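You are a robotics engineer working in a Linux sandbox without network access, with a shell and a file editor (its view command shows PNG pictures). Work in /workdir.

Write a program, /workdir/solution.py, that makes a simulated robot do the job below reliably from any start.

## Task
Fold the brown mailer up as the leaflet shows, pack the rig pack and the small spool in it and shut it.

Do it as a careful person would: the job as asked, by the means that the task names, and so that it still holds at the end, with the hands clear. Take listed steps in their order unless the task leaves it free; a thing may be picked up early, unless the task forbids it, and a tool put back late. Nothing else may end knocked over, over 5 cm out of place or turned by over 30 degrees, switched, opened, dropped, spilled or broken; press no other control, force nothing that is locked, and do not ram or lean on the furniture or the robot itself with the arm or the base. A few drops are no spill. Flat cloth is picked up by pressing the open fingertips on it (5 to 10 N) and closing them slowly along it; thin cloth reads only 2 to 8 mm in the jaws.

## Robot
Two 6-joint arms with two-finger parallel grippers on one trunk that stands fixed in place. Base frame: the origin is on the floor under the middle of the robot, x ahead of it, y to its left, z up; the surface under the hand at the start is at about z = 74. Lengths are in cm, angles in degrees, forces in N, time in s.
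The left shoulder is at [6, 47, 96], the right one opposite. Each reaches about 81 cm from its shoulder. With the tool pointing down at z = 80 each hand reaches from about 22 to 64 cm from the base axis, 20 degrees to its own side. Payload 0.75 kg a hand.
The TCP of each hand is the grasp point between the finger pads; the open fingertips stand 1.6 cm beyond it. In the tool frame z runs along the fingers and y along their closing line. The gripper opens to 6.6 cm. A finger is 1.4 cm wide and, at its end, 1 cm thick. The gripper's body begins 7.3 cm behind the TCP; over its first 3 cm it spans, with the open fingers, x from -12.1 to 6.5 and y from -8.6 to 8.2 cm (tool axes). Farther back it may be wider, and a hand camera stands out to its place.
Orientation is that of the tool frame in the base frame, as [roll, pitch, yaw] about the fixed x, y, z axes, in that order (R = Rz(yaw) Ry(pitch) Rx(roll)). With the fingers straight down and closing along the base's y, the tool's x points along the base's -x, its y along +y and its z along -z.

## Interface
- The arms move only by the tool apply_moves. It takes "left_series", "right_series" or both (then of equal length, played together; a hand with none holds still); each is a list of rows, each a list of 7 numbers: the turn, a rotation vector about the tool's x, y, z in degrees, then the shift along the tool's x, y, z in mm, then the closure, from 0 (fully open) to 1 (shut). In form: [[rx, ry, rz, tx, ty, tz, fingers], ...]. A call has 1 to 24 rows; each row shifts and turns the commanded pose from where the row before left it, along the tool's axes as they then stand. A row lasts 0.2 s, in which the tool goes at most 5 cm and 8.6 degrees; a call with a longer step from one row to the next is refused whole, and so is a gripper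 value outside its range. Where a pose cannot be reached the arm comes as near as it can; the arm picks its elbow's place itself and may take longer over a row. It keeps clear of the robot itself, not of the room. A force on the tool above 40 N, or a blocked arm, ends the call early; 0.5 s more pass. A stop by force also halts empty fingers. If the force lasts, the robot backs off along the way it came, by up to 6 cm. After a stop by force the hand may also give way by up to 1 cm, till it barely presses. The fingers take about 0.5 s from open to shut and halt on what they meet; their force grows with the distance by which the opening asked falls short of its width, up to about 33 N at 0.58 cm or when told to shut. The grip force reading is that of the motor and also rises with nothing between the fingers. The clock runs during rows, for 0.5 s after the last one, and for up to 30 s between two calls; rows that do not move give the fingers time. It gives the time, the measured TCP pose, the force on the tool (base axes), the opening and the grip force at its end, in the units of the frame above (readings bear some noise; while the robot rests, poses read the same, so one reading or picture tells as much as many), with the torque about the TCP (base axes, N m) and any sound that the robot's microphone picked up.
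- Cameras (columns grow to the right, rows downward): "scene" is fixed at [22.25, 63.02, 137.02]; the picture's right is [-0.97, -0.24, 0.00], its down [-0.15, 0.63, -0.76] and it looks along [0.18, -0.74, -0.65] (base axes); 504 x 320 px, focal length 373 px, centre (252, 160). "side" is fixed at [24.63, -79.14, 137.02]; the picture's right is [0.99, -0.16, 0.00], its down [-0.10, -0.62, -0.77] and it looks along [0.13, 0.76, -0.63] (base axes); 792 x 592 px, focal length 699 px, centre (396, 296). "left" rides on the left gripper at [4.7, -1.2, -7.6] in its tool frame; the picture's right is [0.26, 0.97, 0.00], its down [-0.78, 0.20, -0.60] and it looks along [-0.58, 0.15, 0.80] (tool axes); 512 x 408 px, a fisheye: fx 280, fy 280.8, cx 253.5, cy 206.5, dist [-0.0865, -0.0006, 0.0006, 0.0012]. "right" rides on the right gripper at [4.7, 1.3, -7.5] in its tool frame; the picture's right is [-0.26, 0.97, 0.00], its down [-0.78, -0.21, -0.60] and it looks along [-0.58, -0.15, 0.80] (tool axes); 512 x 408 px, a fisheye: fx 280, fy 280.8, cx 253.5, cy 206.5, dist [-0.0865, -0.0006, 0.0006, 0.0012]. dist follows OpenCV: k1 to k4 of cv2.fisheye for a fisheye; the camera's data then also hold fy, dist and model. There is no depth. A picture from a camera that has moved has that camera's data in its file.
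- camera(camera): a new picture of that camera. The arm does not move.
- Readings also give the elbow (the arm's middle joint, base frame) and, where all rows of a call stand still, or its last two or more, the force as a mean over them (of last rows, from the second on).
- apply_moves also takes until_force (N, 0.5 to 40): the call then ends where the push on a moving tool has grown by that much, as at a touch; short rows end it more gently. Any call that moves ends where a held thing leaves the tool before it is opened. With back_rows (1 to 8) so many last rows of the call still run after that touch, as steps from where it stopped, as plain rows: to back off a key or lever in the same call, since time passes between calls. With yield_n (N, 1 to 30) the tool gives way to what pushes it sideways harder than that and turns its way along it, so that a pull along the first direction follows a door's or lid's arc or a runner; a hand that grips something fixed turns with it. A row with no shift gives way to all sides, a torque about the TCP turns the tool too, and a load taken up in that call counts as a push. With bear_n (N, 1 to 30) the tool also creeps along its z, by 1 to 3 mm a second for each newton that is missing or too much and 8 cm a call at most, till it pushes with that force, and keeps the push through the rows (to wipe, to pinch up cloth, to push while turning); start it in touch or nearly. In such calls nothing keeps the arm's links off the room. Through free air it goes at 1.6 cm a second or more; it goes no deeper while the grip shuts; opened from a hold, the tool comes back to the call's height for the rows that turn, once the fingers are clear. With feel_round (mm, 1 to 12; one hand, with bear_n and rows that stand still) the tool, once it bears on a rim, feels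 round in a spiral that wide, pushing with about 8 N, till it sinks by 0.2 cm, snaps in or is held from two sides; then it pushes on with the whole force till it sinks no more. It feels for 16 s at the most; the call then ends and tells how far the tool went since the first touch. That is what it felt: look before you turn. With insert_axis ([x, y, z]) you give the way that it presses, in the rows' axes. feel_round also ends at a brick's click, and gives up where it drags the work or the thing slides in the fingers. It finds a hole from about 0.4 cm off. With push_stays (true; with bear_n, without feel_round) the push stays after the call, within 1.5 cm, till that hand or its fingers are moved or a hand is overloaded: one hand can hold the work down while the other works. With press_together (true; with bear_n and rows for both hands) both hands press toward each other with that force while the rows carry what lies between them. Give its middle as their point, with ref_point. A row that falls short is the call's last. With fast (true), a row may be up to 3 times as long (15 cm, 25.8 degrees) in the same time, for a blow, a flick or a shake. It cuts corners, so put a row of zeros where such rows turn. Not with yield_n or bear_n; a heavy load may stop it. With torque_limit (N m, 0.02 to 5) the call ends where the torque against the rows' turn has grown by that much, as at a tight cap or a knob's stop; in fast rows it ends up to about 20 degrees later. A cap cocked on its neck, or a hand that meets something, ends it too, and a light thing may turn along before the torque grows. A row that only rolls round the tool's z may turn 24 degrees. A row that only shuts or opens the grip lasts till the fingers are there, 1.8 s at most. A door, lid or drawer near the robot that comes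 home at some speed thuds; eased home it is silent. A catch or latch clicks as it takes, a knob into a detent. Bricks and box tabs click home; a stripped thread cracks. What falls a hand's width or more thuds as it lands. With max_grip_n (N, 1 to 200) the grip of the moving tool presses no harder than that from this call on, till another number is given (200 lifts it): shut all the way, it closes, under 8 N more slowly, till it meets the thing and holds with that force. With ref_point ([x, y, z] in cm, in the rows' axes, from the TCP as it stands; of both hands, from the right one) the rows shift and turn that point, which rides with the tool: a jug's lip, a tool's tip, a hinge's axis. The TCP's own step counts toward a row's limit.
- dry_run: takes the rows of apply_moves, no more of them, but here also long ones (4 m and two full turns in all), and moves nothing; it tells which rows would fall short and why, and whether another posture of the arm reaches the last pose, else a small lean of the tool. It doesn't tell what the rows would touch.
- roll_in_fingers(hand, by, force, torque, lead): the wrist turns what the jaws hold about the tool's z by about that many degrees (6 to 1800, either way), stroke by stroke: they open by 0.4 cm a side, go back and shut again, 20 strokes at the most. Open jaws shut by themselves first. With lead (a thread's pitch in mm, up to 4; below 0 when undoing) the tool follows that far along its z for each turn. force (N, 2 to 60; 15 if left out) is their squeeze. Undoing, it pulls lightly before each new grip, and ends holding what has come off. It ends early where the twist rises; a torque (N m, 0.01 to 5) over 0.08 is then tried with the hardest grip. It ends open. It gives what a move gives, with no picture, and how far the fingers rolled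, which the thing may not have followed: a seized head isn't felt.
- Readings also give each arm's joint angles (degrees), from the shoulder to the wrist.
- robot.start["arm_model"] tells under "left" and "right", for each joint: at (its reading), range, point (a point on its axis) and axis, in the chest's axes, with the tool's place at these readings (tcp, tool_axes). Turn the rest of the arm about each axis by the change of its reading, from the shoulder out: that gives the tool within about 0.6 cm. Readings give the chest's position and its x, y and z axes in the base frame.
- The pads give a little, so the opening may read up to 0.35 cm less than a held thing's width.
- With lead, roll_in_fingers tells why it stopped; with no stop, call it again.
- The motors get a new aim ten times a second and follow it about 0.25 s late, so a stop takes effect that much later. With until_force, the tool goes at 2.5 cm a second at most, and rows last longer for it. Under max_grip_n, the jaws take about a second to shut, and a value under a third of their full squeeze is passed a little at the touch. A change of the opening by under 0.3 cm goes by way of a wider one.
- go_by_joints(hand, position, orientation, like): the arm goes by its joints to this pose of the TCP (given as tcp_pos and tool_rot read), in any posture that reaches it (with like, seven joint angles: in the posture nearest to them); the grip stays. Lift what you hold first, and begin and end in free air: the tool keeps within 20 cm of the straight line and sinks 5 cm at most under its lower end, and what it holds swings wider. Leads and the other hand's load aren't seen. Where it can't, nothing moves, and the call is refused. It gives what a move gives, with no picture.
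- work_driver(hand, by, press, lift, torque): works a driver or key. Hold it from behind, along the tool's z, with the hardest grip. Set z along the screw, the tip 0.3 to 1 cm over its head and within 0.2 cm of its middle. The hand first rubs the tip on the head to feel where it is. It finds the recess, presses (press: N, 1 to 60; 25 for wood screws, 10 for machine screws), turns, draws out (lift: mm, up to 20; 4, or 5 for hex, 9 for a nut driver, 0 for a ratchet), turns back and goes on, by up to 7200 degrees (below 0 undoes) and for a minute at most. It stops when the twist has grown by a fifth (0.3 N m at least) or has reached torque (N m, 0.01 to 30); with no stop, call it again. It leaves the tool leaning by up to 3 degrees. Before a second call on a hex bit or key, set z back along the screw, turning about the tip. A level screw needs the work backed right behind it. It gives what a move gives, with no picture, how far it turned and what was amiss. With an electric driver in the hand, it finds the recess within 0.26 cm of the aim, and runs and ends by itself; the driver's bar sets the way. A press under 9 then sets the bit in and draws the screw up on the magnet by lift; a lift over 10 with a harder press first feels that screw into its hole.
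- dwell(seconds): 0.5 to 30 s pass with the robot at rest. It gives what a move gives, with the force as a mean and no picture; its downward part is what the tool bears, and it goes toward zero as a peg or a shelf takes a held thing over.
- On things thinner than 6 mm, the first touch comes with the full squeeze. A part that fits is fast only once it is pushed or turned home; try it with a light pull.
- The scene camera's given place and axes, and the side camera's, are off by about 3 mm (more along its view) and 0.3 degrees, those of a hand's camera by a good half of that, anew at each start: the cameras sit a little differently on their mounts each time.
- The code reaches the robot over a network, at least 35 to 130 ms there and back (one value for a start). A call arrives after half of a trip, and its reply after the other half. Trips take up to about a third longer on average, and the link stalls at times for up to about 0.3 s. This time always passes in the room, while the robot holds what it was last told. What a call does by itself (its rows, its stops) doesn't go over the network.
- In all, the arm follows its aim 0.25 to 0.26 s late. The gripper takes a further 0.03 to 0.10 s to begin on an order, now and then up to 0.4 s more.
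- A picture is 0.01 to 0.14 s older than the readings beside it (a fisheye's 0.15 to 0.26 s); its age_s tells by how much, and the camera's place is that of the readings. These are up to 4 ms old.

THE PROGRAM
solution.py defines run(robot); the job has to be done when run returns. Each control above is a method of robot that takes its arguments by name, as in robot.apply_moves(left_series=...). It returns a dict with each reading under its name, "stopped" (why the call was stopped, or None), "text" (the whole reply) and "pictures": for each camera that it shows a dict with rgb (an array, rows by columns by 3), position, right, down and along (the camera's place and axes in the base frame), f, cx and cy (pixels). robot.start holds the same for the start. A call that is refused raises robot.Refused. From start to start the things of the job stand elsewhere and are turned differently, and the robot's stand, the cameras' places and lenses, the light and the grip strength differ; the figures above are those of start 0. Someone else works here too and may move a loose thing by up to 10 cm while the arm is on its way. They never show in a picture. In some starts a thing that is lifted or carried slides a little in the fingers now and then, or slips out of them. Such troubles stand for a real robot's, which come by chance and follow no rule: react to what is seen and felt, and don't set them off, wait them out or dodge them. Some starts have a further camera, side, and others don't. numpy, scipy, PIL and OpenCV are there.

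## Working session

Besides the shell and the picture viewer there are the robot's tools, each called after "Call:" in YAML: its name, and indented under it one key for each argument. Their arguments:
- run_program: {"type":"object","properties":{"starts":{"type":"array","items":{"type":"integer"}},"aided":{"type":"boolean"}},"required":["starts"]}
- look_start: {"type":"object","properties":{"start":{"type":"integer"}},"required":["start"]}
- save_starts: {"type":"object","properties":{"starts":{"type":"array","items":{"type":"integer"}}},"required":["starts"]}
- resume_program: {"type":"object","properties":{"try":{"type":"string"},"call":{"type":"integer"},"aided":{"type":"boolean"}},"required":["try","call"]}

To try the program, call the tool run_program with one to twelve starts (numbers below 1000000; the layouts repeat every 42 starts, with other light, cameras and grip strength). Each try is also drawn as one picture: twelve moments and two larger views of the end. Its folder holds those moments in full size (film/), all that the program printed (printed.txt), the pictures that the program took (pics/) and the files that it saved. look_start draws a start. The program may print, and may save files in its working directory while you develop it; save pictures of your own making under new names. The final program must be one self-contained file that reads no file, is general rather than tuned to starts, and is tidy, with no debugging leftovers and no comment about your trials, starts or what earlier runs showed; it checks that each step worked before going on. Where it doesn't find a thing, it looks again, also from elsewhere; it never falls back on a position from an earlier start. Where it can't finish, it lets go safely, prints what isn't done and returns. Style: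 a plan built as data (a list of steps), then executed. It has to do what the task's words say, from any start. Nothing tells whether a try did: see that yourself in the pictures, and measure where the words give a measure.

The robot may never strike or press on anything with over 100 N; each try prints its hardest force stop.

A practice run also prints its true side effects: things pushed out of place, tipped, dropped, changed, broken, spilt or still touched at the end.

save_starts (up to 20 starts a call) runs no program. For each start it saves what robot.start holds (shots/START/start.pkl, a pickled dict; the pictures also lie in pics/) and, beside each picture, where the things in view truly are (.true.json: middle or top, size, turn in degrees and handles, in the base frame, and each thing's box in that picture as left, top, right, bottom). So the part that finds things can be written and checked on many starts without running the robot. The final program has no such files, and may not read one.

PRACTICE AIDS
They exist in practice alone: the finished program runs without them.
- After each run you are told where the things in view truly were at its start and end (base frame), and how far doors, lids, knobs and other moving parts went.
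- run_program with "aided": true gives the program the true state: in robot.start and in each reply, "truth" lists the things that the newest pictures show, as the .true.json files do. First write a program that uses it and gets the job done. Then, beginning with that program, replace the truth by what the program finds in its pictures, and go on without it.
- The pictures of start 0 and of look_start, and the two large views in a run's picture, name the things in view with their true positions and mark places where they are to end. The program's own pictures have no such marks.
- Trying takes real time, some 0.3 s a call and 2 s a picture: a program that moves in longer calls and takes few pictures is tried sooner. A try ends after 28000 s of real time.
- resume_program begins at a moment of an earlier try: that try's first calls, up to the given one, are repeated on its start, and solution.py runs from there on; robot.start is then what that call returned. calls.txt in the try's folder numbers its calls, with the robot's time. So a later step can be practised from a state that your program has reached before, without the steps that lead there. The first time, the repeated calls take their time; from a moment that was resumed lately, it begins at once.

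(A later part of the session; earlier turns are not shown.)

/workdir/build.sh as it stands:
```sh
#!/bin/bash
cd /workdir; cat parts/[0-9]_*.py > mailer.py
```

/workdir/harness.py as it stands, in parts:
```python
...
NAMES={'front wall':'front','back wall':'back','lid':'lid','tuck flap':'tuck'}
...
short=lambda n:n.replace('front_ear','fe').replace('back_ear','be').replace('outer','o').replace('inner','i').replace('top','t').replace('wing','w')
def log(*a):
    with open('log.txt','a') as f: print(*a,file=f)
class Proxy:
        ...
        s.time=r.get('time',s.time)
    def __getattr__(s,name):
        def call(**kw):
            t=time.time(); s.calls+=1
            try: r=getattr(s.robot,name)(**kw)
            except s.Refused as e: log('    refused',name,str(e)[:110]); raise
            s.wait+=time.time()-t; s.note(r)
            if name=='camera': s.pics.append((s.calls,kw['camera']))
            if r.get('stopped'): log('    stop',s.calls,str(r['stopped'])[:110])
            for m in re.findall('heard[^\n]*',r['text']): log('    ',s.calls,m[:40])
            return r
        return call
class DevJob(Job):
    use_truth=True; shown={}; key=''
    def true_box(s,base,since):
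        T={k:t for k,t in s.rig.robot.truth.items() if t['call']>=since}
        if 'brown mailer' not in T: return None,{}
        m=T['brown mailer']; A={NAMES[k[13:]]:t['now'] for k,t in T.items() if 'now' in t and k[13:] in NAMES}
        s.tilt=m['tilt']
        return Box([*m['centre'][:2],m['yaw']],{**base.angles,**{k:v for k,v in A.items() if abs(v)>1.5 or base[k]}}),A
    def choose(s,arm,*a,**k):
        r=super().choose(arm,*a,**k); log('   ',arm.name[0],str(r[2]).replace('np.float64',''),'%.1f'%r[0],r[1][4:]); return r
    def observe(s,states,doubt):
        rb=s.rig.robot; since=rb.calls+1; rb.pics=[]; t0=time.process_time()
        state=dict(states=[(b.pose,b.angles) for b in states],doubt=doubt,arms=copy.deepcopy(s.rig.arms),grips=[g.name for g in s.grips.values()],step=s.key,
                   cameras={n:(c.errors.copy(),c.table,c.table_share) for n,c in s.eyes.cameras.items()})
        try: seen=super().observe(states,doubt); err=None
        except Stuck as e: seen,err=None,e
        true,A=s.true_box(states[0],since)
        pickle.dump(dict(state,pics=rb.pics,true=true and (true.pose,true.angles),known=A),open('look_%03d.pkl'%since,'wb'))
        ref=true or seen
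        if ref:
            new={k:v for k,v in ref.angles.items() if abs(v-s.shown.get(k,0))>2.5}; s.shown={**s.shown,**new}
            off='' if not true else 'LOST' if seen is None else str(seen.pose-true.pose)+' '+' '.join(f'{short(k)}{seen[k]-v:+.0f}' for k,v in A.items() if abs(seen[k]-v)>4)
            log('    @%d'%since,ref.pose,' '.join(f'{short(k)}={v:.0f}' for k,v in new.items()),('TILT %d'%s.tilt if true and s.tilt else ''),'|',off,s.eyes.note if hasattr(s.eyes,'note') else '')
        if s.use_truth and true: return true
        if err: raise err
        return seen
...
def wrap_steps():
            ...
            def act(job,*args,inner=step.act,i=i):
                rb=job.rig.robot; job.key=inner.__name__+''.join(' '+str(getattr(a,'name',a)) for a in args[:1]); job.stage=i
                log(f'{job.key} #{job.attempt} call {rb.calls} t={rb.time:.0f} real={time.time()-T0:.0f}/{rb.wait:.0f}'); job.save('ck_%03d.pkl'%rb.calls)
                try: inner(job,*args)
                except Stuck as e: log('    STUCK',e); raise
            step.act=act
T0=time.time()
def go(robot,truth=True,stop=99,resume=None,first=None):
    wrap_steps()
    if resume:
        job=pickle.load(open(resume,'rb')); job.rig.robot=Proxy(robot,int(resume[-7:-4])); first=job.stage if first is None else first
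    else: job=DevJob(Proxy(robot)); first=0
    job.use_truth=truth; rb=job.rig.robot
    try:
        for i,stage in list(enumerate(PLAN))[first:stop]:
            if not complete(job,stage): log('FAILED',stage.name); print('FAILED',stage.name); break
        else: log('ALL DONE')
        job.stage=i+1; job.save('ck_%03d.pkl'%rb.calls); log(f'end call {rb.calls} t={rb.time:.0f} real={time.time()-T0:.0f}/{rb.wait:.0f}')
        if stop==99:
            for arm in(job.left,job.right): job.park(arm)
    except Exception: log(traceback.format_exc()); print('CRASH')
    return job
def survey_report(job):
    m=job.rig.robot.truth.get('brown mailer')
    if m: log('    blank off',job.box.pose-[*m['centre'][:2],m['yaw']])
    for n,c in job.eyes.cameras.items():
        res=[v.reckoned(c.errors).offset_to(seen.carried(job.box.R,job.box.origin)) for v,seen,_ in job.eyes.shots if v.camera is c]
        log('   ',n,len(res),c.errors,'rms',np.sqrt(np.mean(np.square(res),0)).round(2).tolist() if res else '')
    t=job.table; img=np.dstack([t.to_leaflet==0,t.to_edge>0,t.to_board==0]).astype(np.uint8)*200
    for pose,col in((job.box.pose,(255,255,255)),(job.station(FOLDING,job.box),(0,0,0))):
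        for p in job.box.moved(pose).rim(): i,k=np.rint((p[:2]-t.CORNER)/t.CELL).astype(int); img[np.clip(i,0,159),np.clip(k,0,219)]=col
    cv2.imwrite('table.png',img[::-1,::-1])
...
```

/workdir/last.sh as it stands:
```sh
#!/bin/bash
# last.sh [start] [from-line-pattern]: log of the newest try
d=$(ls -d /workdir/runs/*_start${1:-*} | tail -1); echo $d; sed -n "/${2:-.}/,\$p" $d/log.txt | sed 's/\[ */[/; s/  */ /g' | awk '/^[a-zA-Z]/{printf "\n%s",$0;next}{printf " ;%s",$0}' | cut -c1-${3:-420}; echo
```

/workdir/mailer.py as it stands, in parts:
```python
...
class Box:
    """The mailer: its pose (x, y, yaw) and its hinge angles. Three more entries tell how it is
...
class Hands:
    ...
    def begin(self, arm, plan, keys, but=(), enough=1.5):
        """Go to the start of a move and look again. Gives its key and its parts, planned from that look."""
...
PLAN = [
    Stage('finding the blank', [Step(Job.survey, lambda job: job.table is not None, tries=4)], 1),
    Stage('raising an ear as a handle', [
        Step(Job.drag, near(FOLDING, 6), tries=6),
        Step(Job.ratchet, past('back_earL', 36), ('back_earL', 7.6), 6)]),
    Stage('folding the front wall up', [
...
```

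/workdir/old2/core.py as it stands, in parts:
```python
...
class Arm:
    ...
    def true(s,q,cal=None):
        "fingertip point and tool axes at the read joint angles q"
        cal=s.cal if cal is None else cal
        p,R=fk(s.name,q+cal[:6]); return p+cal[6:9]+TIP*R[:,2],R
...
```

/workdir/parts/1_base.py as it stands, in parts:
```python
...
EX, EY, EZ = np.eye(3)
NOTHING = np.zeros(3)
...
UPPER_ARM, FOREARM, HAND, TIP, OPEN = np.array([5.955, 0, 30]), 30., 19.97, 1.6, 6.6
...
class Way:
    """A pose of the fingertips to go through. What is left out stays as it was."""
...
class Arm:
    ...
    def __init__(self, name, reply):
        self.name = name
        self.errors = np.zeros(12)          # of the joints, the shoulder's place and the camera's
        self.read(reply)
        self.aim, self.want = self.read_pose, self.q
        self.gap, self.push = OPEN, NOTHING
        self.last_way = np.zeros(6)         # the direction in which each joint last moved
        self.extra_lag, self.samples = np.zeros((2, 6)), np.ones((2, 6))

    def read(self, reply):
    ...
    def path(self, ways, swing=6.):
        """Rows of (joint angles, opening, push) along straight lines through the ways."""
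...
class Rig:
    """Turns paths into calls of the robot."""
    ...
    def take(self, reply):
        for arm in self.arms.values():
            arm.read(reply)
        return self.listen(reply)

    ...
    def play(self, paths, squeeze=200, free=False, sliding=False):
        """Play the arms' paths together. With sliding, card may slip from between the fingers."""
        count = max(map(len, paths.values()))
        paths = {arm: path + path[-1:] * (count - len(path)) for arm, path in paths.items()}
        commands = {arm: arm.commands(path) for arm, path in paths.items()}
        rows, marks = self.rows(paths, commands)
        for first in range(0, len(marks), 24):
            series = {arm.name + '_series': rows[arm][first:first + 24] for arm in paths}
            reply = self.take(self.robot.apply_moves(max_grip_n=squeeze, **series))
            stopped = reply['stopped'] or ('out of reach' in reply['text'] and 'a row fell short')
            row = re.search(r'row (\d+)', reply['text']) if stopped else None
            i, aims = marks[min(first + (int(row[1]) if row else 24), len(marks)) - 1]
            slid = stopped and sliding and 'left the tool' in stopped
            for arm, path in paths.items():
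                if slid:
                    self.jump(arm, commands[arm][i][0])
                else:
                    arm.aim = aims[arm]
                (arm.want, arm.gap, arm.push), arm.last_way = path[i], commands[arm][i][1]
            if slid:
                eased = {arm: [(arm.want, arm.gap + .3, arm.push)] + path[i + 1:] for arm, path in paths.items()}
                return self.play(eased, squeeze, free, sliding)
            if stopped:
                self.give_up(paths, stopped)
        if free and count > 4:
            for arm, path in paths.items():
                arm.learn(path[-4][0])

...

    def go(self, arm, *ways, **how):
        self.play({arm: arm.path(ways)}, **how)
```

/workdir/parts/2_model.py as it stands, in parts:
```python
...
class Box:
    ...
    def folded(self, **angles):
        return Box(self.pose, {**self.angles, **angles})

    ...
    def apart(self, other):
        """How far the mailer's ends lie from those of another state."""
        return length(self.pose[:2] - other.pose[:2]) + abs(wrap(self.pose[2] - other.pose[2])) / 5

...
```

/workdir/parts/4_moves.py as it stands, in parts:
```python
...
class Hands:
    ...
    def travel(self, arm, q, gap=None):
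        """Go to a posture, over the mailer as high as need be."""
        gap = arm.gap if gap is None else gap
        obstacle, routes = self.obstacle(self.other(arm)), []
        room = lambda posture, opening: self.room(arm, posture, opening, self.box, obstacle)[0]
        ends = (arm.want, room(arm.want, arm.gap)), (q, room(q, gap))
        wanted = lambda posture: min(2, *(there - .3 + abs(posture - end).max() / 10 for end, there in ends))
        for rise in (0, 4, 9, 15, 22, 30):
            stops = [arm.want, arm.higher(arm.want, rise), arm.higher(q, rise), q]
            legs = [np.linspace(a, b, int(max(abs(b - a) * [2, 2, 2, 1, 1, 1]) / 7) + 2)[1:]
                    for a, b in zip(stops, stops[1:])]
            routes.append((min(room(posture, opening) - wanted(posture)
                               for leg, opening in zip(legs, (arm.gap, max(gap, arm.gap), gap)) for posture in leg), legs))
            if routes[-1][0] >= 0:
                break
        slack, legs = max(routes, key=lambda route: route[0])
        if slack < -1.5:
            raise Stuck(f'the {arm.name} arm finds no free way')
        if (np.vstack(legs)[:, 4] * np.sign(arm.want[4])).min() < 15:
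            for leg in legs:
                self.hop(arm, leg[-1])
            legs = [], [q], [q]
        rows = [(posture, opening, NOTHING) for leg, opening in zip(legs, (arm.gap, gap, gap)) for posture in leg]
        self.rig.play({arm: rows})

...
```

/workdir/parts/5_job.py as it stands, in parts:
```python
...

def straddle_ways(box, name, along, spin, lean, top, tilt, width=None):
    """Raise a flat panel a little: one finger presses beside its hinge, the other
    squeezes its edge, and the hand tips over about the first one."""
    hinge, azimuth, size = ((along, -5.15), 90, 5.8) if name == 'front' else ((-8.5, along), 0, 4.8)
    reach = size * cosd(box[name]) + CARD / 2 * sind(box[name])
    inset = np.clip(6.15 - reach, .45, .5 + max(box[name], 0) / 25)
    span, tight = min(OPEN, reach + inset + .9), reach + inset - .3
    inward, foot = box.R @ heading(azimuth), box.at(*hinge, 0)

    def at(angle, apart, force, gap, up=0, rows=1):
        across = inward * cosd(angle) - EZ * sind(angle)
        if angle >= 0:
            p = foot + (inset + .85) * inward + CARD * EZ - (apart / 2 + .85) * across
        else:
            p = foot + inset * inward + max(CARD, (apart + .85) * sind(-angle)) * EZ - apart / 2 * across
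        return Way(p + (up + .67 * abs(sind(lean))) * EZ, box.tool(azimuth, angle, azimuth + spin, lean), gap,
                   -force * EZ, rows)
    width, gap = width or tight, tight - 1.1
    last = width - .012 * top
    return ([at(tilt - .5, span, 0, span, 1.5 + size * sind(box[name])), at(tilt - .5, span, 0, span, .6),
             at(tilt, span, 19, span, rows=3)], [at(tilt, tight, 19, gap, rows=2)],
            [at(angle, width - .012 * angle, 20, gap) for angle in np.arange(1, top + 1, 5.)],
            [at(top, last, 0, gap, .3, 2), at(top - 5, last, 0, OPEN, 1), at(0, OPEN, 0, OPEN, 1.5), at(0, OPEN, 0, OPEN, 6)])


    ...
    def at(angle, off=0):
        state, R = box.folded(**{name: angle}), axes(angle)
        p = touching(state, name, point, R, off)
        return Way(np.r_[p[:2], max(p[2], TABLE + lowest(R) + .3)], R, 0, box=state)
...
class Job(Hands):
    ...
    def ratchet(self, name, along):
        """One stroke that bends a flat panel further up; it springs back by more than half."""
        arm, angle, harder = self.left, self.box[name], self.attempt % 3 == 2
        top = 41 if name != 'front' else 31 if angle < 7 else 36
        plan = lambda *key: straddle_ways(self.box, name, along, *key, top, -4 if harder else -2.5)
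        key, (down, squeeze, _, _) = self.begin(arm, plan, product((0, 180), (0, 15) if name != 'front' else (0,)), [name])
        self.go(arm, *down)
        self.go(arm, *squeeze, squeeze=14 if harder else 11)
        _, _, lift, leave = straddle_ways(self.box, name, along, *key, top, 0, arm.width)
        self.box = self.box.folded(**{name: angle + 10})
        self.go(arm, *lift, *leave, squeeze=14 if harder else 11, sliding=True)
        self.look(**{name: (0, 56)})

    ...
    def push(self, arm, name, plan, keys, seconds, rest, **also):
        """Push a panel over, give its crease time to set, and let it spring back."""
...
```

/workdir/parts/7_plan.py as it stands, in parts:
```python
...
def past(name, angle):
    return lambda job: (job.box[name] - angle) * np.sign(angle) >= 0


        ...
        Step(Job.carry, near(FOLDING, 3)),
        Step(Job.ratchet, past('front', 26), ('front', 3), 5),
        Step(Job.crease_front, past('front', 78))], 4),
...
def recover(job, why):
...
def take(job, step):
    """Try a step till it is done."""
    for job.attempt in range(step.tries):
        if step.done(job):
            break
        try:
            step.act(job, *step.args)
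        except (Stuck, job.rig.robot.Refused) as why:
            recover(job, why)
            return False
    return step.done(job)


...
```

```bash
cd /workdir; python3 - <<'EOF'
p='parts/1_base.py'; s=open(p).read()
s=s.replace("self.gap, self.push = OPEN, NOTHING","self.gap, self.push, self.squeeze = OPEN, NOTHING, 200")
s=s.replace('''            reply = self.take(self.robot.apply_moves(max_grip_n=squeeze, **series))
''','''            limit = {'max_grip_n': squeeze} if any(arm.squeeze != squeeze for arm in paths) else {}
            reply = self.take(self.robot.apply_moves(**series, **limit))
''')
s=s.replace('''            for arm, path in paths.items():
                if slid:''','''            for arm, path in paths.items():
                arm.squeeze = squeeze
                if slid:''')
open(p,'w').write(s)
p='parts/4_moves.py'; s=open(p).read()
s=s.replace("self.rig.play({arm: rows})","self.rig.play({arm: rows}, free=True)")
open(p,'w').write(s)
p='parts/5_job.py'; s=open(p).read()
s=s.replace('''        self.go(arm, *down)
        self.go(arm, *squeeze, squeeze=14 if harder else 11)
''','''        self.go(arm, *down)
        self.go(arm, *squeeze, squeeze=force)
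''')
s=s.replace('''        self.go(arm, *lift, *leave, squeeze=14 if harder else 11, sliding=True)
''','''        self.go(arm, *lift, squeeze=force, sliding=True)
        self.go(arm, *leave, squeeze=force, sliding=True)
''')
s=s.replace('''        arm, angle, harder = self.left, self.box[name], self.attempt % 3 == 2
''','''        arm, angle = self.left, self.box[name]
        force, tilt = (14, -4) if self.attempt % 3 == 2 else (11, -2.5)
''').replace("top, -4 if harder else -2.5)","top, tilt)")
open(p,'w').write(s)
p='harness.py'; s=open(p).read()
s=s.replace("return Box([*m['centre'][:2],m['yaw']],{","return Box(s.offset+[*m['centre'][:2],m['yaw']],{").replace("use_truth=True;","use_truth=True; offset=NOTHING; last=NOTHING;")
s=s.replace("if m: log('    blank off',job.box.pose-[*m['centre'][:2],m['yaw']])","if m: job.offset=(job.box.pose-[*m['centre'][:2],m['yaw']])*[1,1,0]; log('    blank off',job.offset)")
a=s.index("            off='' if"); b=s.index("        if s.use_truth and true")
s=s[:a]+'''            off='' if not true else 'LOST' if seen is None else (str(seen.pose-true.pose) if seen.apart(true)>.5 else '')+' '.join(f'{short(k)}{seen[k]-v:+.0f}' for k,v in A.items() if abs(seen[k]-v)>5)
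            moved=abs(ref.pose-s.last)@[1,1,.3]>.9; s.last=ref.pose if moved else s.last
            if new or off or moved: log('    @%d'%since,'%.1f,%.1f,%.0f'%tuple(ref.pose) if moved else '',' '.join(f'{short(k)}={v:.0f}' for k,v in new.items()),('TILT%d'%s.tilt if true and s.tilt else ''),'<'+off+'>' if off else '')
'''+s[b:]
s=s.replace("""log('   ',arm.name[0],str(r[2]).replace('np.float64',''),'%.1f'%r[0],r[1][4:]); return r""","""log('   ',','.join('%.3g'%v for v in np.hstack(r[2])) if r[2] else '','' if r[0]>1.2 else '%.1f %s'%(r[0],r[1][4:])); return r""")
s=s.replace("log(f'{job.key} #{job.attempt} call {rb.calls} t={rb.time:.0f} real={time.time()-T0:.0f}/{rb.wait:.0f}')","log(f'{job.key} c{rb.calls}')")
s=s.replace("            for m in re.findall","""            if TRACE and name=='apply_moves' and s.job.key.split()[0] in TRACE: s.trace(r,kw)
            for m in re.findall""")
s=s.replace("    def __getattr__(s,name):","""    shown={}
    def trace(s,r,kw):
        h='left' if 'left_series' in kw else 'right'; b=s.job.box; A={NAMES[t['name'][13:]]:t['now'] for t in r.get('truth') or [] if 'now' in t and t['name'][13:] in NAMES}
        new={k:v for k,v in A.items() if abs(v-s.shown.get(k,0))>2}; s.shown={**s.shown,**new}
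        log('    ~%s w%.1f/%.0f'%(h[0],r[h+'_grip_width'],r[h+'_finger_force']),'F%d,%d,%d'%tuple(np.array(r[h+'_ft_force'])@b.R),' '.join(f'{short(k)}={v:.0f}' for k,v in new.items()))
    def __getattr__(s,name):""")
s=s.replace("T0=time.time()\n","T0=time.time(); TRACE=[]\n").replace("job.use_truth=truth; rb=job.rig.robot","job.use_truth=truth; rb=job.rig.robot; rb.job=job; TRACE.extend(trace)").replace("first=None):","first=None,trace=()):")
open(p,'w').write(s)
EOF
./build.sh; cat > solution.py <<'EOF'
import sys; sys.path.insert(0,'/workdir')
from harness import *
def run(robot):
    for st in PLAN: st.rounds=1
    go(robot,trace=['ratchet'])
EOF
```

```text
(no output)
```

Call:
run_program:
  starts: [13,2]
  aided: true

```text
start 13: the program ran to its end; ended at 153 s after 100 calls; force stops 1, the hardest at 40 N; side effects: none; picture: runs/075_start13/film.png
truly, at the start (base frame, cm): brown mailer middle [37.4, 14.4, 74.1], turned -76.0 degrees; rig pack middle [43.8, -16.5, 75.7], turned -98.0 degrees; brown mailer inside top [37.7, 14.5, 74.3], turned -76.0 degrees; small spool middle [34.6, -15.1, 75.7], turned -98.0 degrees; order board middle [39.3, -15.8, 74.4], turned -98.0 degrees; brown mailer right inner wall middle [41.8, -3.2, 74.1], turned to -0.0 degrees (shut 90.0, open 0.0); brown mailer right wall top middle [41.0, -0.2, 74.1], turned to -0.0 degrees (shut 90.0, open 0.0); brown mailer right front ear middle [32.3, 2.0, 74.1], turned to -0.0 degrees (shut 90.0, open 0.0); brown mailer right outer wall middle [40.2, 3.0, 74.1], turned to -0.0 degrees (shut 90.0, open 0.0); brown mailer right back ear middle [47.7, 5.9, 74.1], turned to 0.0 degrees (shut 90.0, open 0.0); brown mailer front wall middle [29.6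, 12.4, 74.1], turned to 0.0 degrees (shut 90.0, open 0.0); brown mailer left front ear middle [27.1, 22.8, 74.1], turned to -0.0 degrees (shut 90.0, open 0.0); brown mailer left outer wall middle [34.5, 25.8, 74.1], turned to -0.0 degrees (shut 90.0, open 0.0); brown mailer back wall middle [45.2, 16.3, 74.1], turned to -0.0 degrees (shut 90.0, open 0.0); yellow beaded hook middle [27.7, -35.8, 75.6], turned -82.0 degrees; brown mailer left wall top middle [33.7, 28.9, 74.1], turned to -0.0 degrees (shut 90.0, open 0.0)
truly, at the end (base frame, cm): brown mailer middle [35.7, 18.4, 74.2], turned -84.0 degrees; rig pack middle [43.7, -17.3, 75.7], turned -98.0 degrees; brown mailer inside top [36.1, 18.4, 74.3], turned -84.0 degrees; small spool middle [34.5, -16.0, 75.7], turned -98.0 degrees; red beaded hook middle [45.9, -36.2, 75.6], turned -76.0 degrees; blue beaded hook middle [36.2, -37.6, 75.6], turned -96.0 degrees; brown mailer left back ear middle [42.6, 29.3, 75.7], turned to 43.6 degrees (shut 90.0, open 0.0); red rig braid middle [45.8, -46.9, 75.0]; blue rig braid middle [37.0, -47.8, 75.0]; brown mailer left inner wall middle [33.9, 36.4, 74.2], turned to -0.0 degrees (shut 90.0, open 0.0); rig parts board middle [37.0, -47.5, 74.7], turned -90.0 degrees; brown mailer left wall top middle [34.2, 33.3, 74.2], turned to -0.0 degrees (shut 90.0, open 0.0); brown mailer left outer wall middle [34.5, 30.1, 74.2], turned to 0.4 degrees (shut 90.0, open 0.0); yellow beaded hook middle [27.7, -35.8, 75.6], turned -82.0 degrees; yellow rig braid middle [29.0, -46.3, 75.0]; brown mailer left lid wing middle [50.6, 29.8, 74.2], turned to 0.3 degrees (shut 90.0, open 0.0)
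truly, parts that move: brown mailer right inner wall turns from 90 (shut) to 0 (open) degrees: -0 at the start, -0 to 0.2 on the way, 0.2 at the end; brown mailer right wall top turns from 90 (shut) to 0 (open) degrees: -0 at the start, -0 to 0.3 on the way, 0.2 at the end; brown mailer right front ear turns from 90 (shut) to 0 (open) degrees: -0 at the start, -0 to 0.8 on the way, 0.8 at the end; brown mailer right outer wall turns from 90 (shut) to 0 (open) degrees: -0 at the start, -0 to 0.4 on the way, 0.1 at the end; brown mailer right back ear turns from 90 (shut) to 0 (open) degrees: 0 at the start, 0 to 1 on the way, 1 at the end; brown mailer front wall turns from 90 (shut) to 0 (open) degrees: 0 at the start, 0 to 0.4 on the way, 0.4 at the end; brown mailer left front ear turns from 90 (shut) to 0 (open) degrees: -0 at the start, -0 to 0.7 on the way, 0.7 at the end; brown mailer left outer wall turns from 90 (shut) to 0 (open) degrees: -0 at the start, -0 to 0.5 on the way, 0.4 at the end
Trying again: stopped in row 2 (left hand): the force on the tool passed its limit at 40 N (the readings are from after the stop); the commanded pose is now the measured one.
FAILED folding the front wall up

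start 2: the program ran to its end; ended at 217 s after 157 calls; force stops 0; side effects: none; picture: runs/075_start2/film.png
truly, at the start (base frame, cm): brown mailer middle [32.1, 1.8, 74.1], turned -85.0 degrees; rig pack middle [48.4, -17.0, 75.7], turned -14.0 degrees; brown mailer inside top [32.5, 1.8, 74.3], turned -85.0 degrees; small spool middle [46.1, -26.0, 75.7], turned -14.0 degrees; brown mailer left outer wall middle [31.1, 13.5, 74.1], turned to -0.0 degrees (shut 90.0, open 0.0); brown mailer left back ear middle [39.1, 13.2, 74.1], turned to 0.0 degrees (shut 90.0, open 0.0); brown mailer left wall top middle [30.8, 16.7, 74.1], turned to -0.0 degrees (shut 90.0, open 0.0); brown mailer back wall middle [40.2, 2.5, 74.1], turned to -0.0 degrees (shut 90.0, open 0.0); brown mailer left front ear middle [23.3, 11.8, 74.1], turned to -0.0 degrees (shut 90.0, open 0.0); brown mailer left inner wall middle [30.6, 19.8, 74.1], turned to -0.0 degrees (shut 90.0, open 0.0); brown mailer front wall middle [24.1, 1.1, 74.1], turned to 0.0 degrees (shut 90.0, open 0.0); brown mailer left lid wing middle [47.2, 12.9, 74.1], turned to 0.0 degrees (shut 90.0, open 0.0); brown mailer lid middle [48.0, 3.1, 74.1], turned to -0.0 degrees (shut 90.0, open 0.0); brown mailer right back ear middle [40.9, -8.2, 74.1], turned to 0.0 degrees (shut 90.0, open 0.0); brown mailer right outer wall middle [33.1, -9.9, 74.1], turned to -0.0 degrees (shut 90.0, open 0.0); brown mailer right front ear middle [25.2, -9.6, 74.1], turned to -0.0 degrees (shut 90.0, open 0.0)
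truly, at the end (base frame, cm): brown mailer middle [40.4, 18.6, 74.2], turned -83.0 degrees; rig pack middle [48.4, -17.0, 75.7], turned -14.0 degrees; brown mailer inside top [40.8, 18.6, 74.3], turned -83.0 degrees; small spool middle [46.1, -26.0, 75.7], turned -14.0 degrees; brown mailer left inner wall middle [38.2, 36.6, 74.2], turned to -0.0 degrees (shut 90.0, open 0.0); brown mailer left wall top middle [38.6, 33.5, 74.2], turned to 0.0 degrees (shut 90.0, open 0.0); brown mailer left back ear middle [47.0, 29.6, 75.7], turned to 42.0 degrees (shut 90.0, open 0.0); red beaded hook middle [45.9, -46.2, 75.6], turned -76.0 degrees; brown mailer left outer wall middle [39.0, 30.2, 74.2], turned to 0.2 degrees (shut 90.0, open 0.0); blue beaded hook middle [36.2, -47.6, 75.6], turned -96.0 degrees; brown mailer left front ear middle [31.5, 28.3, 75.3], turned to 0.6 degrees (shut 90.0, open 0.0); yellow beaded hook middle [27.7, -45.8, 75.6], turned -82.0 degrees; brown mailer left lid wing middle [55.1, 30.3, 74.2], turned to 0.4 degrees (shut 90.0, open 0.0); red rig braid middle [45.8, -56.9, 75.0]; blue rig braid middle [37.1, -57.8, 75.0]; rig parts board middle [37.0, -57.5, 74.7], turned -90.0 degrees
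truly, parts that move: brown mailer left outer wall turns from 90 (shut) to 0 (open) degrees: -0 at the start, -0 to 0.5 on the way, 0.2 at the end; brown mailer left back ear turns from 90 (shut) to 0 (open) degrees: 0 at the start, 0 to 78.6 on the way, 42 at the end; brown mailer left wall top turns from 90 (shut) to 0 (open) degrees: -0 at the start, -0 to -0 on the way, 0 at the end; brown mailer back wall turns from 90 (shut) to 0 (open) degrees: -0 at the start, -0.4 to 0.2 on the way, -0 at the end; brown mailer left front ear turns from 90 (shut) to 0 (open) degrees: -0 at the start, -0 to 0.6 on the way, 0.6 at the end; brown mailer left inner wall turns from 90 (shut) to 0 (open) degrees: -0 at the start, -0 to -0 on the way, -0 at the end; brown mailer front wall turns from 90 (shut) to 0 (open) degrees: 0 at the start, 0 to 53.7 on the way, 23.2 at the end; brown mailer left lid wing turns from 90 (shut) to 0 (open) degrees: 0 at the start, 0 to 0.4 on the way, 0.4 at the end
FAILED folding the front wall up
```

```bash
cd /workdir; ./last.sh 13 "^drag\|^ratchet" 260; ./last.sh 2 "^drag" 260
```

```text
/workdir/runs/075_start13

ratchet back_earL c30 ; 180,0  ; ~l w6.2/0 F0,1,1  ; @32 37.5,14.7,-76  ; ~l w6.2/0 F1,0,6  ; ~l w5.0/9 F-5,-1,10  ; ~l w4.2/0 F-4,-2,11 beL=6 ; ~l w6.6/0 F0,0,-1  ; @39 37.9,13.9,-76 beL=6 
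ratchet back_earL c41 ; 180,0  ; ~l w6.6/0 F0,0,0  ; ~l w6.6/0 F0,0,10  ; ~l w5.3/10 F-6,-1,12  ; ~l w4.0/0 F-4,0,8 beL=14 ; ~l w6.6/0 F0,0,-2  ; @50 38.5,12.5,-77 beL=14 
ratchet back_earL c52 ; 180,0  ; ~l w6.6/0 F-1,-3,1  ; ~l w6.6/0 F0,0,11  ; ~l w4.6/6 F-6,-2,13  ; ~l w4.1/0 F-9,-4,13 beL=63 ; ~l w6.6/0 F0,-1,-1 beL=29 ; @61 39.3,11.0,-76 beL=29 
ratchet back_earL c63 ; 180,15  ; ~l w6.6/0 F2,3,-1  ; ~l w6.6/0 F0,0,14  ; ~l w5.3/8 F-7,-4,14  ; ~l w4.5/4 F-8,-4,13 beL=73 ; ~l w6.6/0 F0,0,-2 beL=36 ; @72 39.6,10.3,-78 beL=36 
carry c74 ; 180,2.2,-1 0.0 table ; @83 35.6,18.9,-83 beL=44 
ratchet front c85 ; 0,0  ; ~l w6.6/0 F0,0,1 beL=44 ; ~l w6.6/0 F0,-1,11  ; ~l w5.7/8 F-4,-10,15  ; stop 92 stopped in row 2 (left hand): the force on the tool passed its limit at 40 N (the readings are from after the  ; ~l w6.0/1 F0,0,0  ; STUCK stopped in row
FAILED folding the front wall up
end call 99 t=149 real=196/174 ; ~l w6.5/0 F0,0,-2 

/workdir/runs/075_start2

drag c30 ; 3,180  ; @32 32.3,1.6,-85  ; @36 34.2,9.4,-88 
drag c38 ; 3,180  ; @44 35.9,17.8,-91 
ratchet back_earL c46 ; 180,0  ; ~l w6.2/0 F0,0,1  ; ~l w6.2/0 F0,0,12  ; ~l w5.1/0 F-5,-2,11  ; ~l w3.7/0 F-7,-1,12 beL=18 ; ~l w6.6/0 F0,-1,-1  ; @55 36.1,16.1,-93 beL=18 
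ratchet back_earL c57 ; 180,0  ; ~l w6.6/0 F0,-3,1  ; ~l w6.6/0 F1,0,9  ; ~l w5.6/8 F-5,-2,12  ; ~l w4.3/0 F-2,1,9 beL=30 ; ~l w6.6/0 F0,0,-2  ; @66 36.3,15.3,-93 beL=30 
ratchet back_earL c68 ; 180,0  ; ~l w6.6/0 F0,0,0  ; ~l w6.6/0 F0,-1,10  ; ~l w4.8/5 F-12,-5,13  ; ~l w4.2/0 F-7,-4,15 beL=62 ; ~l w6.6/0 F0,0,-1 beL=30 ; @77 36.3,13.4,-95 
ratchet back_earL c79 ; 180,0  ; ~l w6.6/0 F-1,-2,1  ; ~l w6.6/0 F0,0,11  ; ~l w5.5/9 F-7,-4,15  ; ~l w4.4/0 F-7,-4,12 beL=79 ; ~l w6.6/0 F0,0,-2 beL=38 ; @88 36.4,11.8,-95 beL=38 
carry c90 ; 180,2.2,-1 0.1 table ; @99 36.0,18.7,-83 beL=43 
ratchet front c101 ; 0,0  ; ~l w6.6/0 F1,0,1 beL=43 ; ~l w6.6/0 F0,-1,8  ; ~l w6.0/9 F-1,-4,10  ; ~l w4.7/0 F0,-5,8  ; ~l w6.6/0 F-1,0,-1 
ratchet front c112 ; 0,0  ; ~l w6.6/0 F0,1,1  ; ~l w6.6/0 F-1,0,12  ; ~l w6.1/10 F-2,-6,12  ; ~l w4.7/0 F-1,-3,8  ; ~l w6.6/0 F0,0,-2  ; @121 36.7,18.5,-83 
ratchet front c123 ; 0,0  ; ~l w6.6/0 F1,0,1  ; ~l w6.5/0 F-1,0,13  ; ~l w5.1/5 F-1,-10,16  ; ~l w4.7/0 F-1,-6,12  ; ~l w6.6/0 F0,0,-2  ; @132 38.8,18.4,-83 
ratchet front c134 ; 0,0  ; ~l w6.6/0 F-2,0,0  ; ~l w6.6/0 F0,0,12  ; ~l w6.2/11 F-3,-6,14  ; ~l w5.7/10 F-3,-7,15 front=38 ; ~l w6.6/0 F-1,0,-2 front=14 ; @143 front=14 
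ratchet front c145 ; 0,0  ; ~l w6.6/0 F0,0,0  ; ~l w6.5/0 F0,0,10  ; ~l w6.0/10 F-2,-5,13  ; ~l w5.0/6 F-2,-6,12 front=54 ; ~l w6.6/0 F0,0,-2 front=23 ; @154 40.6,18.4,-83 front=23 
FAILED folding the front wall up
end call 156 t=212 real=297/265 ; ~l w6.6/0 F0,0,-1 
```

```bash
cd /workdir; python3 - <<'EOF'
p='parts/1_base.py'; s=open(p).read()
s=s.replace('''    def go(self, arm, *ways, **how):
        self.play({arm: arm.path(ways)}, **how)
''','''    def go(self, arm, *ways, **how):
        self.play({arm: arm.path(ways)}, **how)

    def bear(self, arm, force):
        """Add what the joints' friction took from a downward push. Gives the push that is now asked."""
        missing = min(force - arm.force[2], 11)
        if missing > 1:
            self.go(arm, Way(push=arm.push - missing * EZ, rows=2))
        return -arm.push[2]
''')
open(p,'w').write(s)
p='parts/5_job.py'; s=open(p).read()
s=s.replace("def straddle_ways(box, name, along, spin, lean, top, tilt, width=None):","def straddle_ways(box, name, along, spin, lean, top, tilt, press=19, width=None):")
s=s.replace("at(tilt, span, 19, span, rows=3)], [at(tilt, tight, 19, gap, rows=2)],","at(tilt, span, press, span, rows=3)], [at(tilt, tight, press, gap, rows=2)],")
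s=s.replace("width - .012 * angle, 20, gap)","width - .012 * angle, press, gap)")
a=s.index("        force, tilt = (14, -4)"); b=s.index("        self.box = self.box.folded(**{name: angle + 10})")
s=s[:a]+'''        force, top = 11, 41 if name != 'front' else 31 if angle < 7 else 36
        plan = lambda spin, lean, *felt: straddle_ways(self.box, name, along, spin, lean, top, -2.5, *felt)
        key, (down, _, _, _) = self.begin(arm, plan, product((0, 180), (0, 15) if name != 'front' else (0,)), [name])
        self.go(arm, *down)
        press = self.rig.bear(arm, 18)
        self.go(arm, *plan(*key, press)[1], squeeze=force)
        _, _, lift, leave = plan(*key, press, arm.width)
'''+s[b:]
open(p,'w').write(s)
p='parts/7_plan.py'; s=open(p).read()
s=s.replace('''        try:
            step.act(job, *step.args)
        except (Stuck, job.rig.robot.Refused) as why:
            recover(job, why)
            return False
''','''        held = bool(job.grips)
        try:
            step.act(job, *step.args)
        except (Stuck, job.rig.robot.Refused) as why:
            recover(job, why)
            if held:
                return False
''').replace("past('front', 26), ('front', 3), 5)","past('front', 26), ('front', 3), 7)")
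open(p,'w').write(s)
p='harness.py'; s=open(p).read()
s=s.replace("str(r['stopped'])[:110]","re.sub('stopped in |the force on the tool passed its limit at |\\\\(the readings.*','',str(r['stopped']))[:70]").replace("log('    STUCK',e)","log('    STUCK','' if str(e).startswith('stopped') else e)")
s=s.replace("            if TRACE and name=='apply_moves' and","            if TRACE and name=='apply_moves' and (r['left_finger_force']>2 or abs(r['left_ft_force'][2])>5 or 'right_series' in kw) and")
s=s.replace("mailer.","mailer.").replace("T0=time.time(); TRACE=[]","T0=time.time(); TRACE=[]; mailer.print=lambda *a:None")
open(p,'w').write(s)
EOF
./build.sh
```

```text
(no output)
```

Call:
run_program:
  starts: [13,2]
  aided: true

```text
start 13: the program ran to its end; ended at 418 s after 285 calls; force stops 1, the hardest at 40 N; side effects: none; picture: runs/076_start13/film.png
truly, at the start (base frame, cm): brown mailer middle [37.4, 14.4, 74.1], turned -76.0 degrees; rig pack middle [43.8, -16.5, 75.7], turned -98.0 degrees; brown mailer inside top [37.7, 14.5, 74.3], turned -76.0 degrees; small spool middle [34.6, -15.1, 75.7], turned -98.0 degrees; order board middle [39.3, -15.8, 74.4], turned -98.0 degrees; brown mailer right inner wall middle [41.8, -3.2, 74.1], turned to -0.0 degrees (shut 90.0, open 0.0); brown mailer right wall top middle [41.0, -0.2, 74.1], turned to -0.0 degrees (shut 90.0, open 0.0); brown mailer right front ear middle [32.3, 2.0, 74.1], turned to -0.0 degrees (shut 90.0, open 0.0); brown mailer right outer wall middle [40.2, 3.0, 74.1], turned to -0.0 degrees (shut 90.0, open 0.0); brown mailer right back ear middle [47.7, 5.9, 74.1], turned to 0.0 degrees (shut 90.0, open 0.0); brown mailer front wall middle [29.6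, 12.4, 74.1], turned to 0.0 degrees (shut 90.0, open 0.0); brown mailer left front ear middle [27.1, 22.8, 74.1], turned to -0.0 degrees (shut 90.0, open 0.0); brown mailer left outer wall middle [34.5, 25.8, 74.1], turned to -0.0 degrees (shut 90.0, open 0.0); brown mailer back wall middle [45.2, 16.3, 74.1], turned to -0.0 degrees (shut 90.0, open 0.0); yellow beaded hook middle [27.7, -35.8, 75.6], turned -82.0 degrees; brown mailer left wall top middle [33.7, 28.9, 74.1], turned to -0.0 degrees (shut 90.0, open 0.0)
truly, at the end (base frame, cm): brown mailer middle [35.4, 16.4, 74.1], turned -107.0 degrees; rig pack middle [43.8, -16.5, 75.7], turned -98.0 degrees; brown mailer inside top [35.7, 16.3, 74.3], turned -107.0 degrees; small spool middle [34.6, -15.1, 75.7], turned -98.0 degrees; brown mailer left inner wall middle [38.2, 26.0, 80.6], turned to 67.0 degrees (shut 90.0, open 0.0); brown mailer left wall top middle [39.0, 28.4, 79.0], turned to 36.2 degrees (shut 90.0, open 0.0); red beaded hook middle [45.9, -36.2, 75.6], turned -76.0 degrees; brown mailer left lid wing middle [49.0, 22.5, 82.4], turned to 0.4 degrees (shut 90.0, open 0.0); blue beaded hook middle [36.2, -37.6, 75.6], turned -96.0 degrees; red rig braid middle [45.8, -46.9, 75.0]; blue rig braid middle [37.0, -47.8, 75.0]; rig parts board middle [37.0, -47.5, 74.7], turned -90.0 degrees; brown mailer left outer wall middle [38.4, 26.6, 76.4], turned to 50.5 degrees (shut 90.0, open 0.0); brown mailer left front ear middle [34.6, 25.9, 77.3], turned to 81.0 degrees (shut 90.0, open 0.0); brown mailer left back ear middle [41.7, 23.6, 77.5], turned to 84.0 degrees (shut 90.0, open 0.0); yellow beaded hook middle [27.7, -35.8, 75.6], turned -82.0 degrees
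truly, parts that move: brown mailer right inner wall turns from 90 (shut) to 0 (open) degrees: -0 at the start, -0.2 to 1.1 on the way, 1 at the end; brown mailer right wall top turns from 90 (shut) to 0 (open) degrees: -0 at the start, -0.3 to 1.4 on the way, 1.1 at the end; brown mailer right front ear turns from 90 (shut) to 0 (open) degrees: -0 at the start, -37.4 to 0.4 on the way, -15.7 at the end; brown mailer right outer wall turns from 90 (shut) to 0 (open) degrees: -0 at the start, -0.1 to 2.8 on the way, 0.5 at the end; brown mailer right back ear turns from 90 (shut) to 0 (open) degrees: 0 at the start, -1.5 to 6.5 on the way, -0.4 at the end; brown mailer front wall turns from 90 (shut) to 0 (open) degrees: 0 at the start, 0 to 151.3 on the way, 79.1 at the end; brown mailer left front ear turns from 90 (shut) to 0 (open) degrees: -0 at the start, -37.4 to 142.1 on the way, 81 at the end; brown mailer left outer wall turns from 90 (shut) to 0 (open) degrees: -0 at the start, -0 to 90.4 on the way, 50.5 at the end
FAILED closing the left side

start 2: the program ran to its end; ended at 395 s after 261 calls; force stops 2, the hardest at 40 N; side effects: none; picture: runs/076_start2/film.png
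truly, at the start (base frame, cm): brown mailer middle [32.1, 1.8, 74.1], turned -85.0 degrees; rig pack middle [48.4, -17.0, 75.7], turned -14.0 degrees; brown mailer inside top [32.5, 1.8, 74.3], turned -85.0 degrees; small spool middle [46.1, -26.0, 75.7], turned -14.0 degrees; brown mailer left outer wall middle [31.1, 13.5, 74.1], turned to -0.0 degrees (shut 90.0, open 0.0); brown mailer left back ear middle [39.1, 13.2, 74.1], turned to 0.0 degrees (shut 90.0, open 0.0); brown mailer left wall top middle [30.8, 16.7, 74.1], turned to -0.0 degrees (shut 90.0, open 0.0); brown mailer back wall middle [40.2, 2.5, 74.1], turned to -0.0 degrees (shut 90.0, open 0.0); brown mailer left front ear middle [23.3, 11.8, 74.1], turned to -0.0 degrees (shut 90.0, open 0.0); brown mailer left inner wall middle [30.6, 19.8, 74.1], turned to -0.0 degrees (shut 90.0, open 0.0); brown mailer front wall middle [24.1, 1.1, 74.1], turned to 0.0 degrees (shut 90.0, open 0.0); brown mailer left lid wing middle [47.2, 12.9, 74.1], turned to 0.0 degrees (shut 90.0, open 0.0); brown mailer lid middle [48.0, 3.1, 74.1], turned to -0.0 degrees (shut 90.0, open 0.0); brown mailer right back ear middle [40.9, -8.2, 74.1], turned to 0.0 degrees (shut 90.0, open 0.0); brown mailer right outer wall middle [33.1, -9.9, 74.1], turned to -0.0 degrees (shut 90.0, open 0.0); brown mailer right front ear middle [25.2, -9.6, 74.1], turned to -0.0 degrees (shut 90.0, open 0.0)
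truly, at the end (base frame, cm): brown mailer middle [34.3, 17.7, 74.1], turned -110.0 degrees; rig pack middle [48.4, -17.0, 75.7], turned -14.0 degrees; brown mailer inside top [34.7, 17.5, 74.3], turned -110.0 degrees; small spool middle [46.1, -26.0, 75.7], turned -14.0 degrees; brown mailer left inner wall middle [37.8, 27.0, 80.5], turned to 67.1 degrees (shut 90.0, open 0.0); brown mailer left wall top middle [38.6, 29.4, 79.0], turned to 37.0 degrees (shut 90.0, open 0.0); brown mailer left lid wing middle [48.2, 23.1, 82.5], turned to 0.3 degrees (shut 90.0, open 0.0); red beaded hook middle [45.9, -46.2, 75.6], turned -76.0 degrees; blue beaded hook middle [36.2, -47.6, 75.6], turned -96.0 degrees; brown mailer left outer wall middle [38.0, 27.7, 76.4], turned to 50.6 degrees (shut 90.0, open 0.0); brown mailer left front ear middle [34.1, 27.1, 77.3], turned to 82.0 degrees (shut 90.0, open 0.0); brown mailer left back ear middle [41.0, 24.4, 77.5], turned to 85.8 degrees (shut 90.0, open 0.0); yellow beaded hook middle [27.7, -45.8, 75.6], turned -82.0 degrees; red rig braid middle [45.8, -56.9, 75.0]; blue rig braid middle [37.1, -57.8, 75.0]; rig parts board middle [37.0, -57.5, 74.7], turned -90.0 degrees
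truly, parts that move: brown mailer left outer wall turns from 90 (shut) to 0 (open) degrees: -0 at the start, -0.1 to 90.4 on the way, 50.6 at the end; brown mailer left back ear turns from 90 (shut) to 0 (open) degrees: 0 at the start, -13 to 150.1 on the way, 85.8 at the end; brown mailer left wall top turns from 90 (shut) to 0 (open) degrees: -0 at the start, -0.3 to 66.9 on the way, 37 at the end; brown mailer back wall turns from 90 (shut) to 0 (open) degrees: -0 at the start, -0.8 to 133.1 on the way, 71.5 at the end; brown mailer left front ear turns from 90 (shut) to 0 (open) degrees: -0 at the start, -20.8 to 143.6 on the way, 82 at the end; brown mailer left inner wall turns from 90 (shut) to 0 (open) degrees: -0 at the start, -0.1 to 120.4 on the way, 67.1 at the end; brown mailer front wall turns from 90 (shut) to 0 (open) degrees: 0 at the start, 0 to 145.9 on the way, 79 at the end; brown mailer left lid wing turns from 90 (shut) to 0 (open) degrees: 0 at the start, 0 to 0.4 on the way, 0.3 at the end
FAILED closing the left side
```

```bash
cd /workdir; ./last.sh 13 "^drag\|^ratchet" 230; ./last.sh 2 "^ratchet" 230
```

```text
/workdir/runs/076_start13

ratchet back_earL c30 ; 180,0  ; @32 37.5,14.7,-76  ; ~l w6.1/0 F-1,-2,9  ; ~l w6.1/0 F-3,-2,18  ; ~l w5.0/10 F-5,-3,19  ; ~l w4.5/10 F-10,-7,23 beL=52 ; @40 38.1,13.4,-77 beL=22 
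ratchet back_earL c42 ; 180,0  ; ~l w6.6/0 F0,0,7 beL=22 ; ~l w6.6/0 F0,0,22  ; ~l w5.7/10 F-4,-4,19  ; ~l w4.2/0 F-6,-3,18 beL=86 ; @52 beL=41 
carry c54 ; 180,2.2,-1 0.4 table ; @63 35.8,18.6,-82 beL=45 
ratchet front c65 ; 0,0  ; ~l w6.6/0 F0,0,9 beL=45 ; ~l w6.6/0 F0,0,19  ; ~l w5.8/10 F-3,-6,21  ; ~l w4.6/0 F0,-7,16 
ratchet front c77 ; 0,0  ; ~l w6.6/0 F-1,0,13  ; ~l w6.6/0 F-1,0,19  ; ~l w5.6/9 F-2,-7,16  ; ~l w4.5/0 F0,-6,13  ; @87 37.4,18.6,-82 
ratchet front c89 ; 0,0  ; ~l w6.6/0 F-2,0,15  ; ~l w6.6/0 F-1,0,17  ; ~l w5.8/9 F-4,-7,15  ; ~l w4.7/0 F0,-2,10  ; @99 38.3,18.5,-82 
ratchet front c101 ; 0,0  ; ~l w6.6/0 F-1,0,11  ; ~l w6.6/0 F0,0,20  ; ~l w5.9/7 F-1,-6,20  ; stop 109 row 6 (left hand): 40 N  ; STUCK 
ratchet front c116 ; 0,0  ; ~l w6.6/0 F0,-1,18  ; ~l w6.0/6 F-2,-5,19  ; ~l w5.6/9 F-4,-9,21 front=37 ; @125 39.3,18.3,-82 front=13 
ratchet front c127 ; 0,0  ; ~l w6.6/0 F-4,0,24 front=13 ; ~l w5.9/9 F-3,-6,25  ; ~l w5.3/11 F-5,-10,22 front=57 ; @136 front=25 
ratchet front c138 ; 0,0  ; ~l w6.6/0 F-2,-1,19 front=25 ; ~l w6.0/8 F-5,-6,22  ; ~l w5.0/1 F-4,-7,20 front=71 ; @147 40.3,18.1,-82 front=34 
crease_front c149 ; 15,90  ; 60  ; @164 front=88 feL=-16 feR=-16 
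carry c169 ; 180,2.2,-1 0.5 table ; @179 36.0,19.4,-82 
raise_back c181 ; 158,2.2,-1 0.3 table ; @196 35.3,16.7,-104 back=73 beL=3 
hold_back c198 ; 30,6.93,1  ; @208 back=90 
recline c211 ; 270,180  ; @223 lid=-39 wR=11 <wR+6>
fold_ear back_earL c226 ; 35,25,330  ; @236 beL=84 
fold_ear front_earL c239 ; 0,15,300  ; @248 36.0,16.1,-104 feL=54 
fold_ear front_earL c251 ; 0,15,300  ; @260 feL=81 
close_side L c263 ; -0.4,180,14  ; @266 front=77  ; @278 front=87 oL=53 tL=37 iL=69 TILT1 <tL+20 iL-26>
FAILED closing the left side
end call 281 t=406 real=516/444

/workdir/runs/076_start2

ratchet back_earL c46 ; 180,0  ; ~l w6.2/0 F0,0,12  ; ~l w6.2/0 F0,0,21  ; ~l w5.2/2 F-3,-1,18  ; ~l w4.6/10 F-9,-5,21 beL=53 ; @56 36.1,16.3,-92 beL=23 
ratchet back_earL c58 ; 180,0  ; ~l w6.5/0 F0,-1,10 beL=23 ; ~l w6.5/0 F1,0,24  ; ~l w5.9/8 F-7,-3,25  ; ~l w4.2/0 F-6,-2,17 beL=87 ; @68 beL=42 
carry c70 ; 180,2.2,-1 0.4 table ; @79 36.3,18.4,-82 
ratchet front c81 ; 0,0  ; ~l w6.6/0 F0,0,8 beL=44 ; ~l w6.6/0 F-1,0,18  ; ~l w6.1/10 F-2,-5,18  ; ~l w5.8/9 F-4,-9,21 front=37 ; stop 90 row 3 (left hand): 40 N  ; ~l w6.5/0 F-1,-1,9 front=13 ; STUCK  ; @95 front=13 
ratchet front c97 ; 0,0  ; ~l w6.5/1 F-1,-1,22  ; ~l w5.9/8 F-2,-5,18  ; ~l w5.4/10 F-6,-7,22 front=58 ; @106 37.7,18.4,-81 front=26 
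ratchet front c108 ; 0,0  ; ~l w6.6/0 F-2,0,21 front=26 ; ~l w6.0/8 F-3,-5,19  ; ~l w4.9/4 F-2,-4,18 front=74 ; @117 38.6,18.3,-81 front=35 
crease_front c119 ; 15,90  ; 150  ; stop 131 row 20 (left hand): 40 N  ; STUCK  ; @135 44.9,18.5,-93 front=53 TILT3 <LOST>
crease_front c138 ; 15,90  ; 180  ; @146 front=42  ; @153 46.7,18.6,-98 front=85 feL=-7 feR=-7 
carry c158 ; 180,2.2,-1 0.5 table ; @167 36.0,19.2,-82 beL=47 
raise_back c169 ; 158,2.2,-1 0.3 table ; @184 34.6,17.3,-108 back=74 beL=4 
hold_back c186 ; 30,6.93,1  ; @196 back=90 
recline c199 ; 270,210  ; @211 lid=-43 wR=20 
fold_ear back_earL c214 ; 35,25,330  ; @224 beL=86 
fold_ear front_earL c227 ; 0,15,300  ; @236 lid=-40 feL=82 
close_side L c239 ; -1.1,180,8  ; @242 front=76  ; @254 front=87 oL=51 tL=37 iL=67 <tL+21 iL-24>
FAILED closing the left side
end call 257 t=383 real=486/422
```

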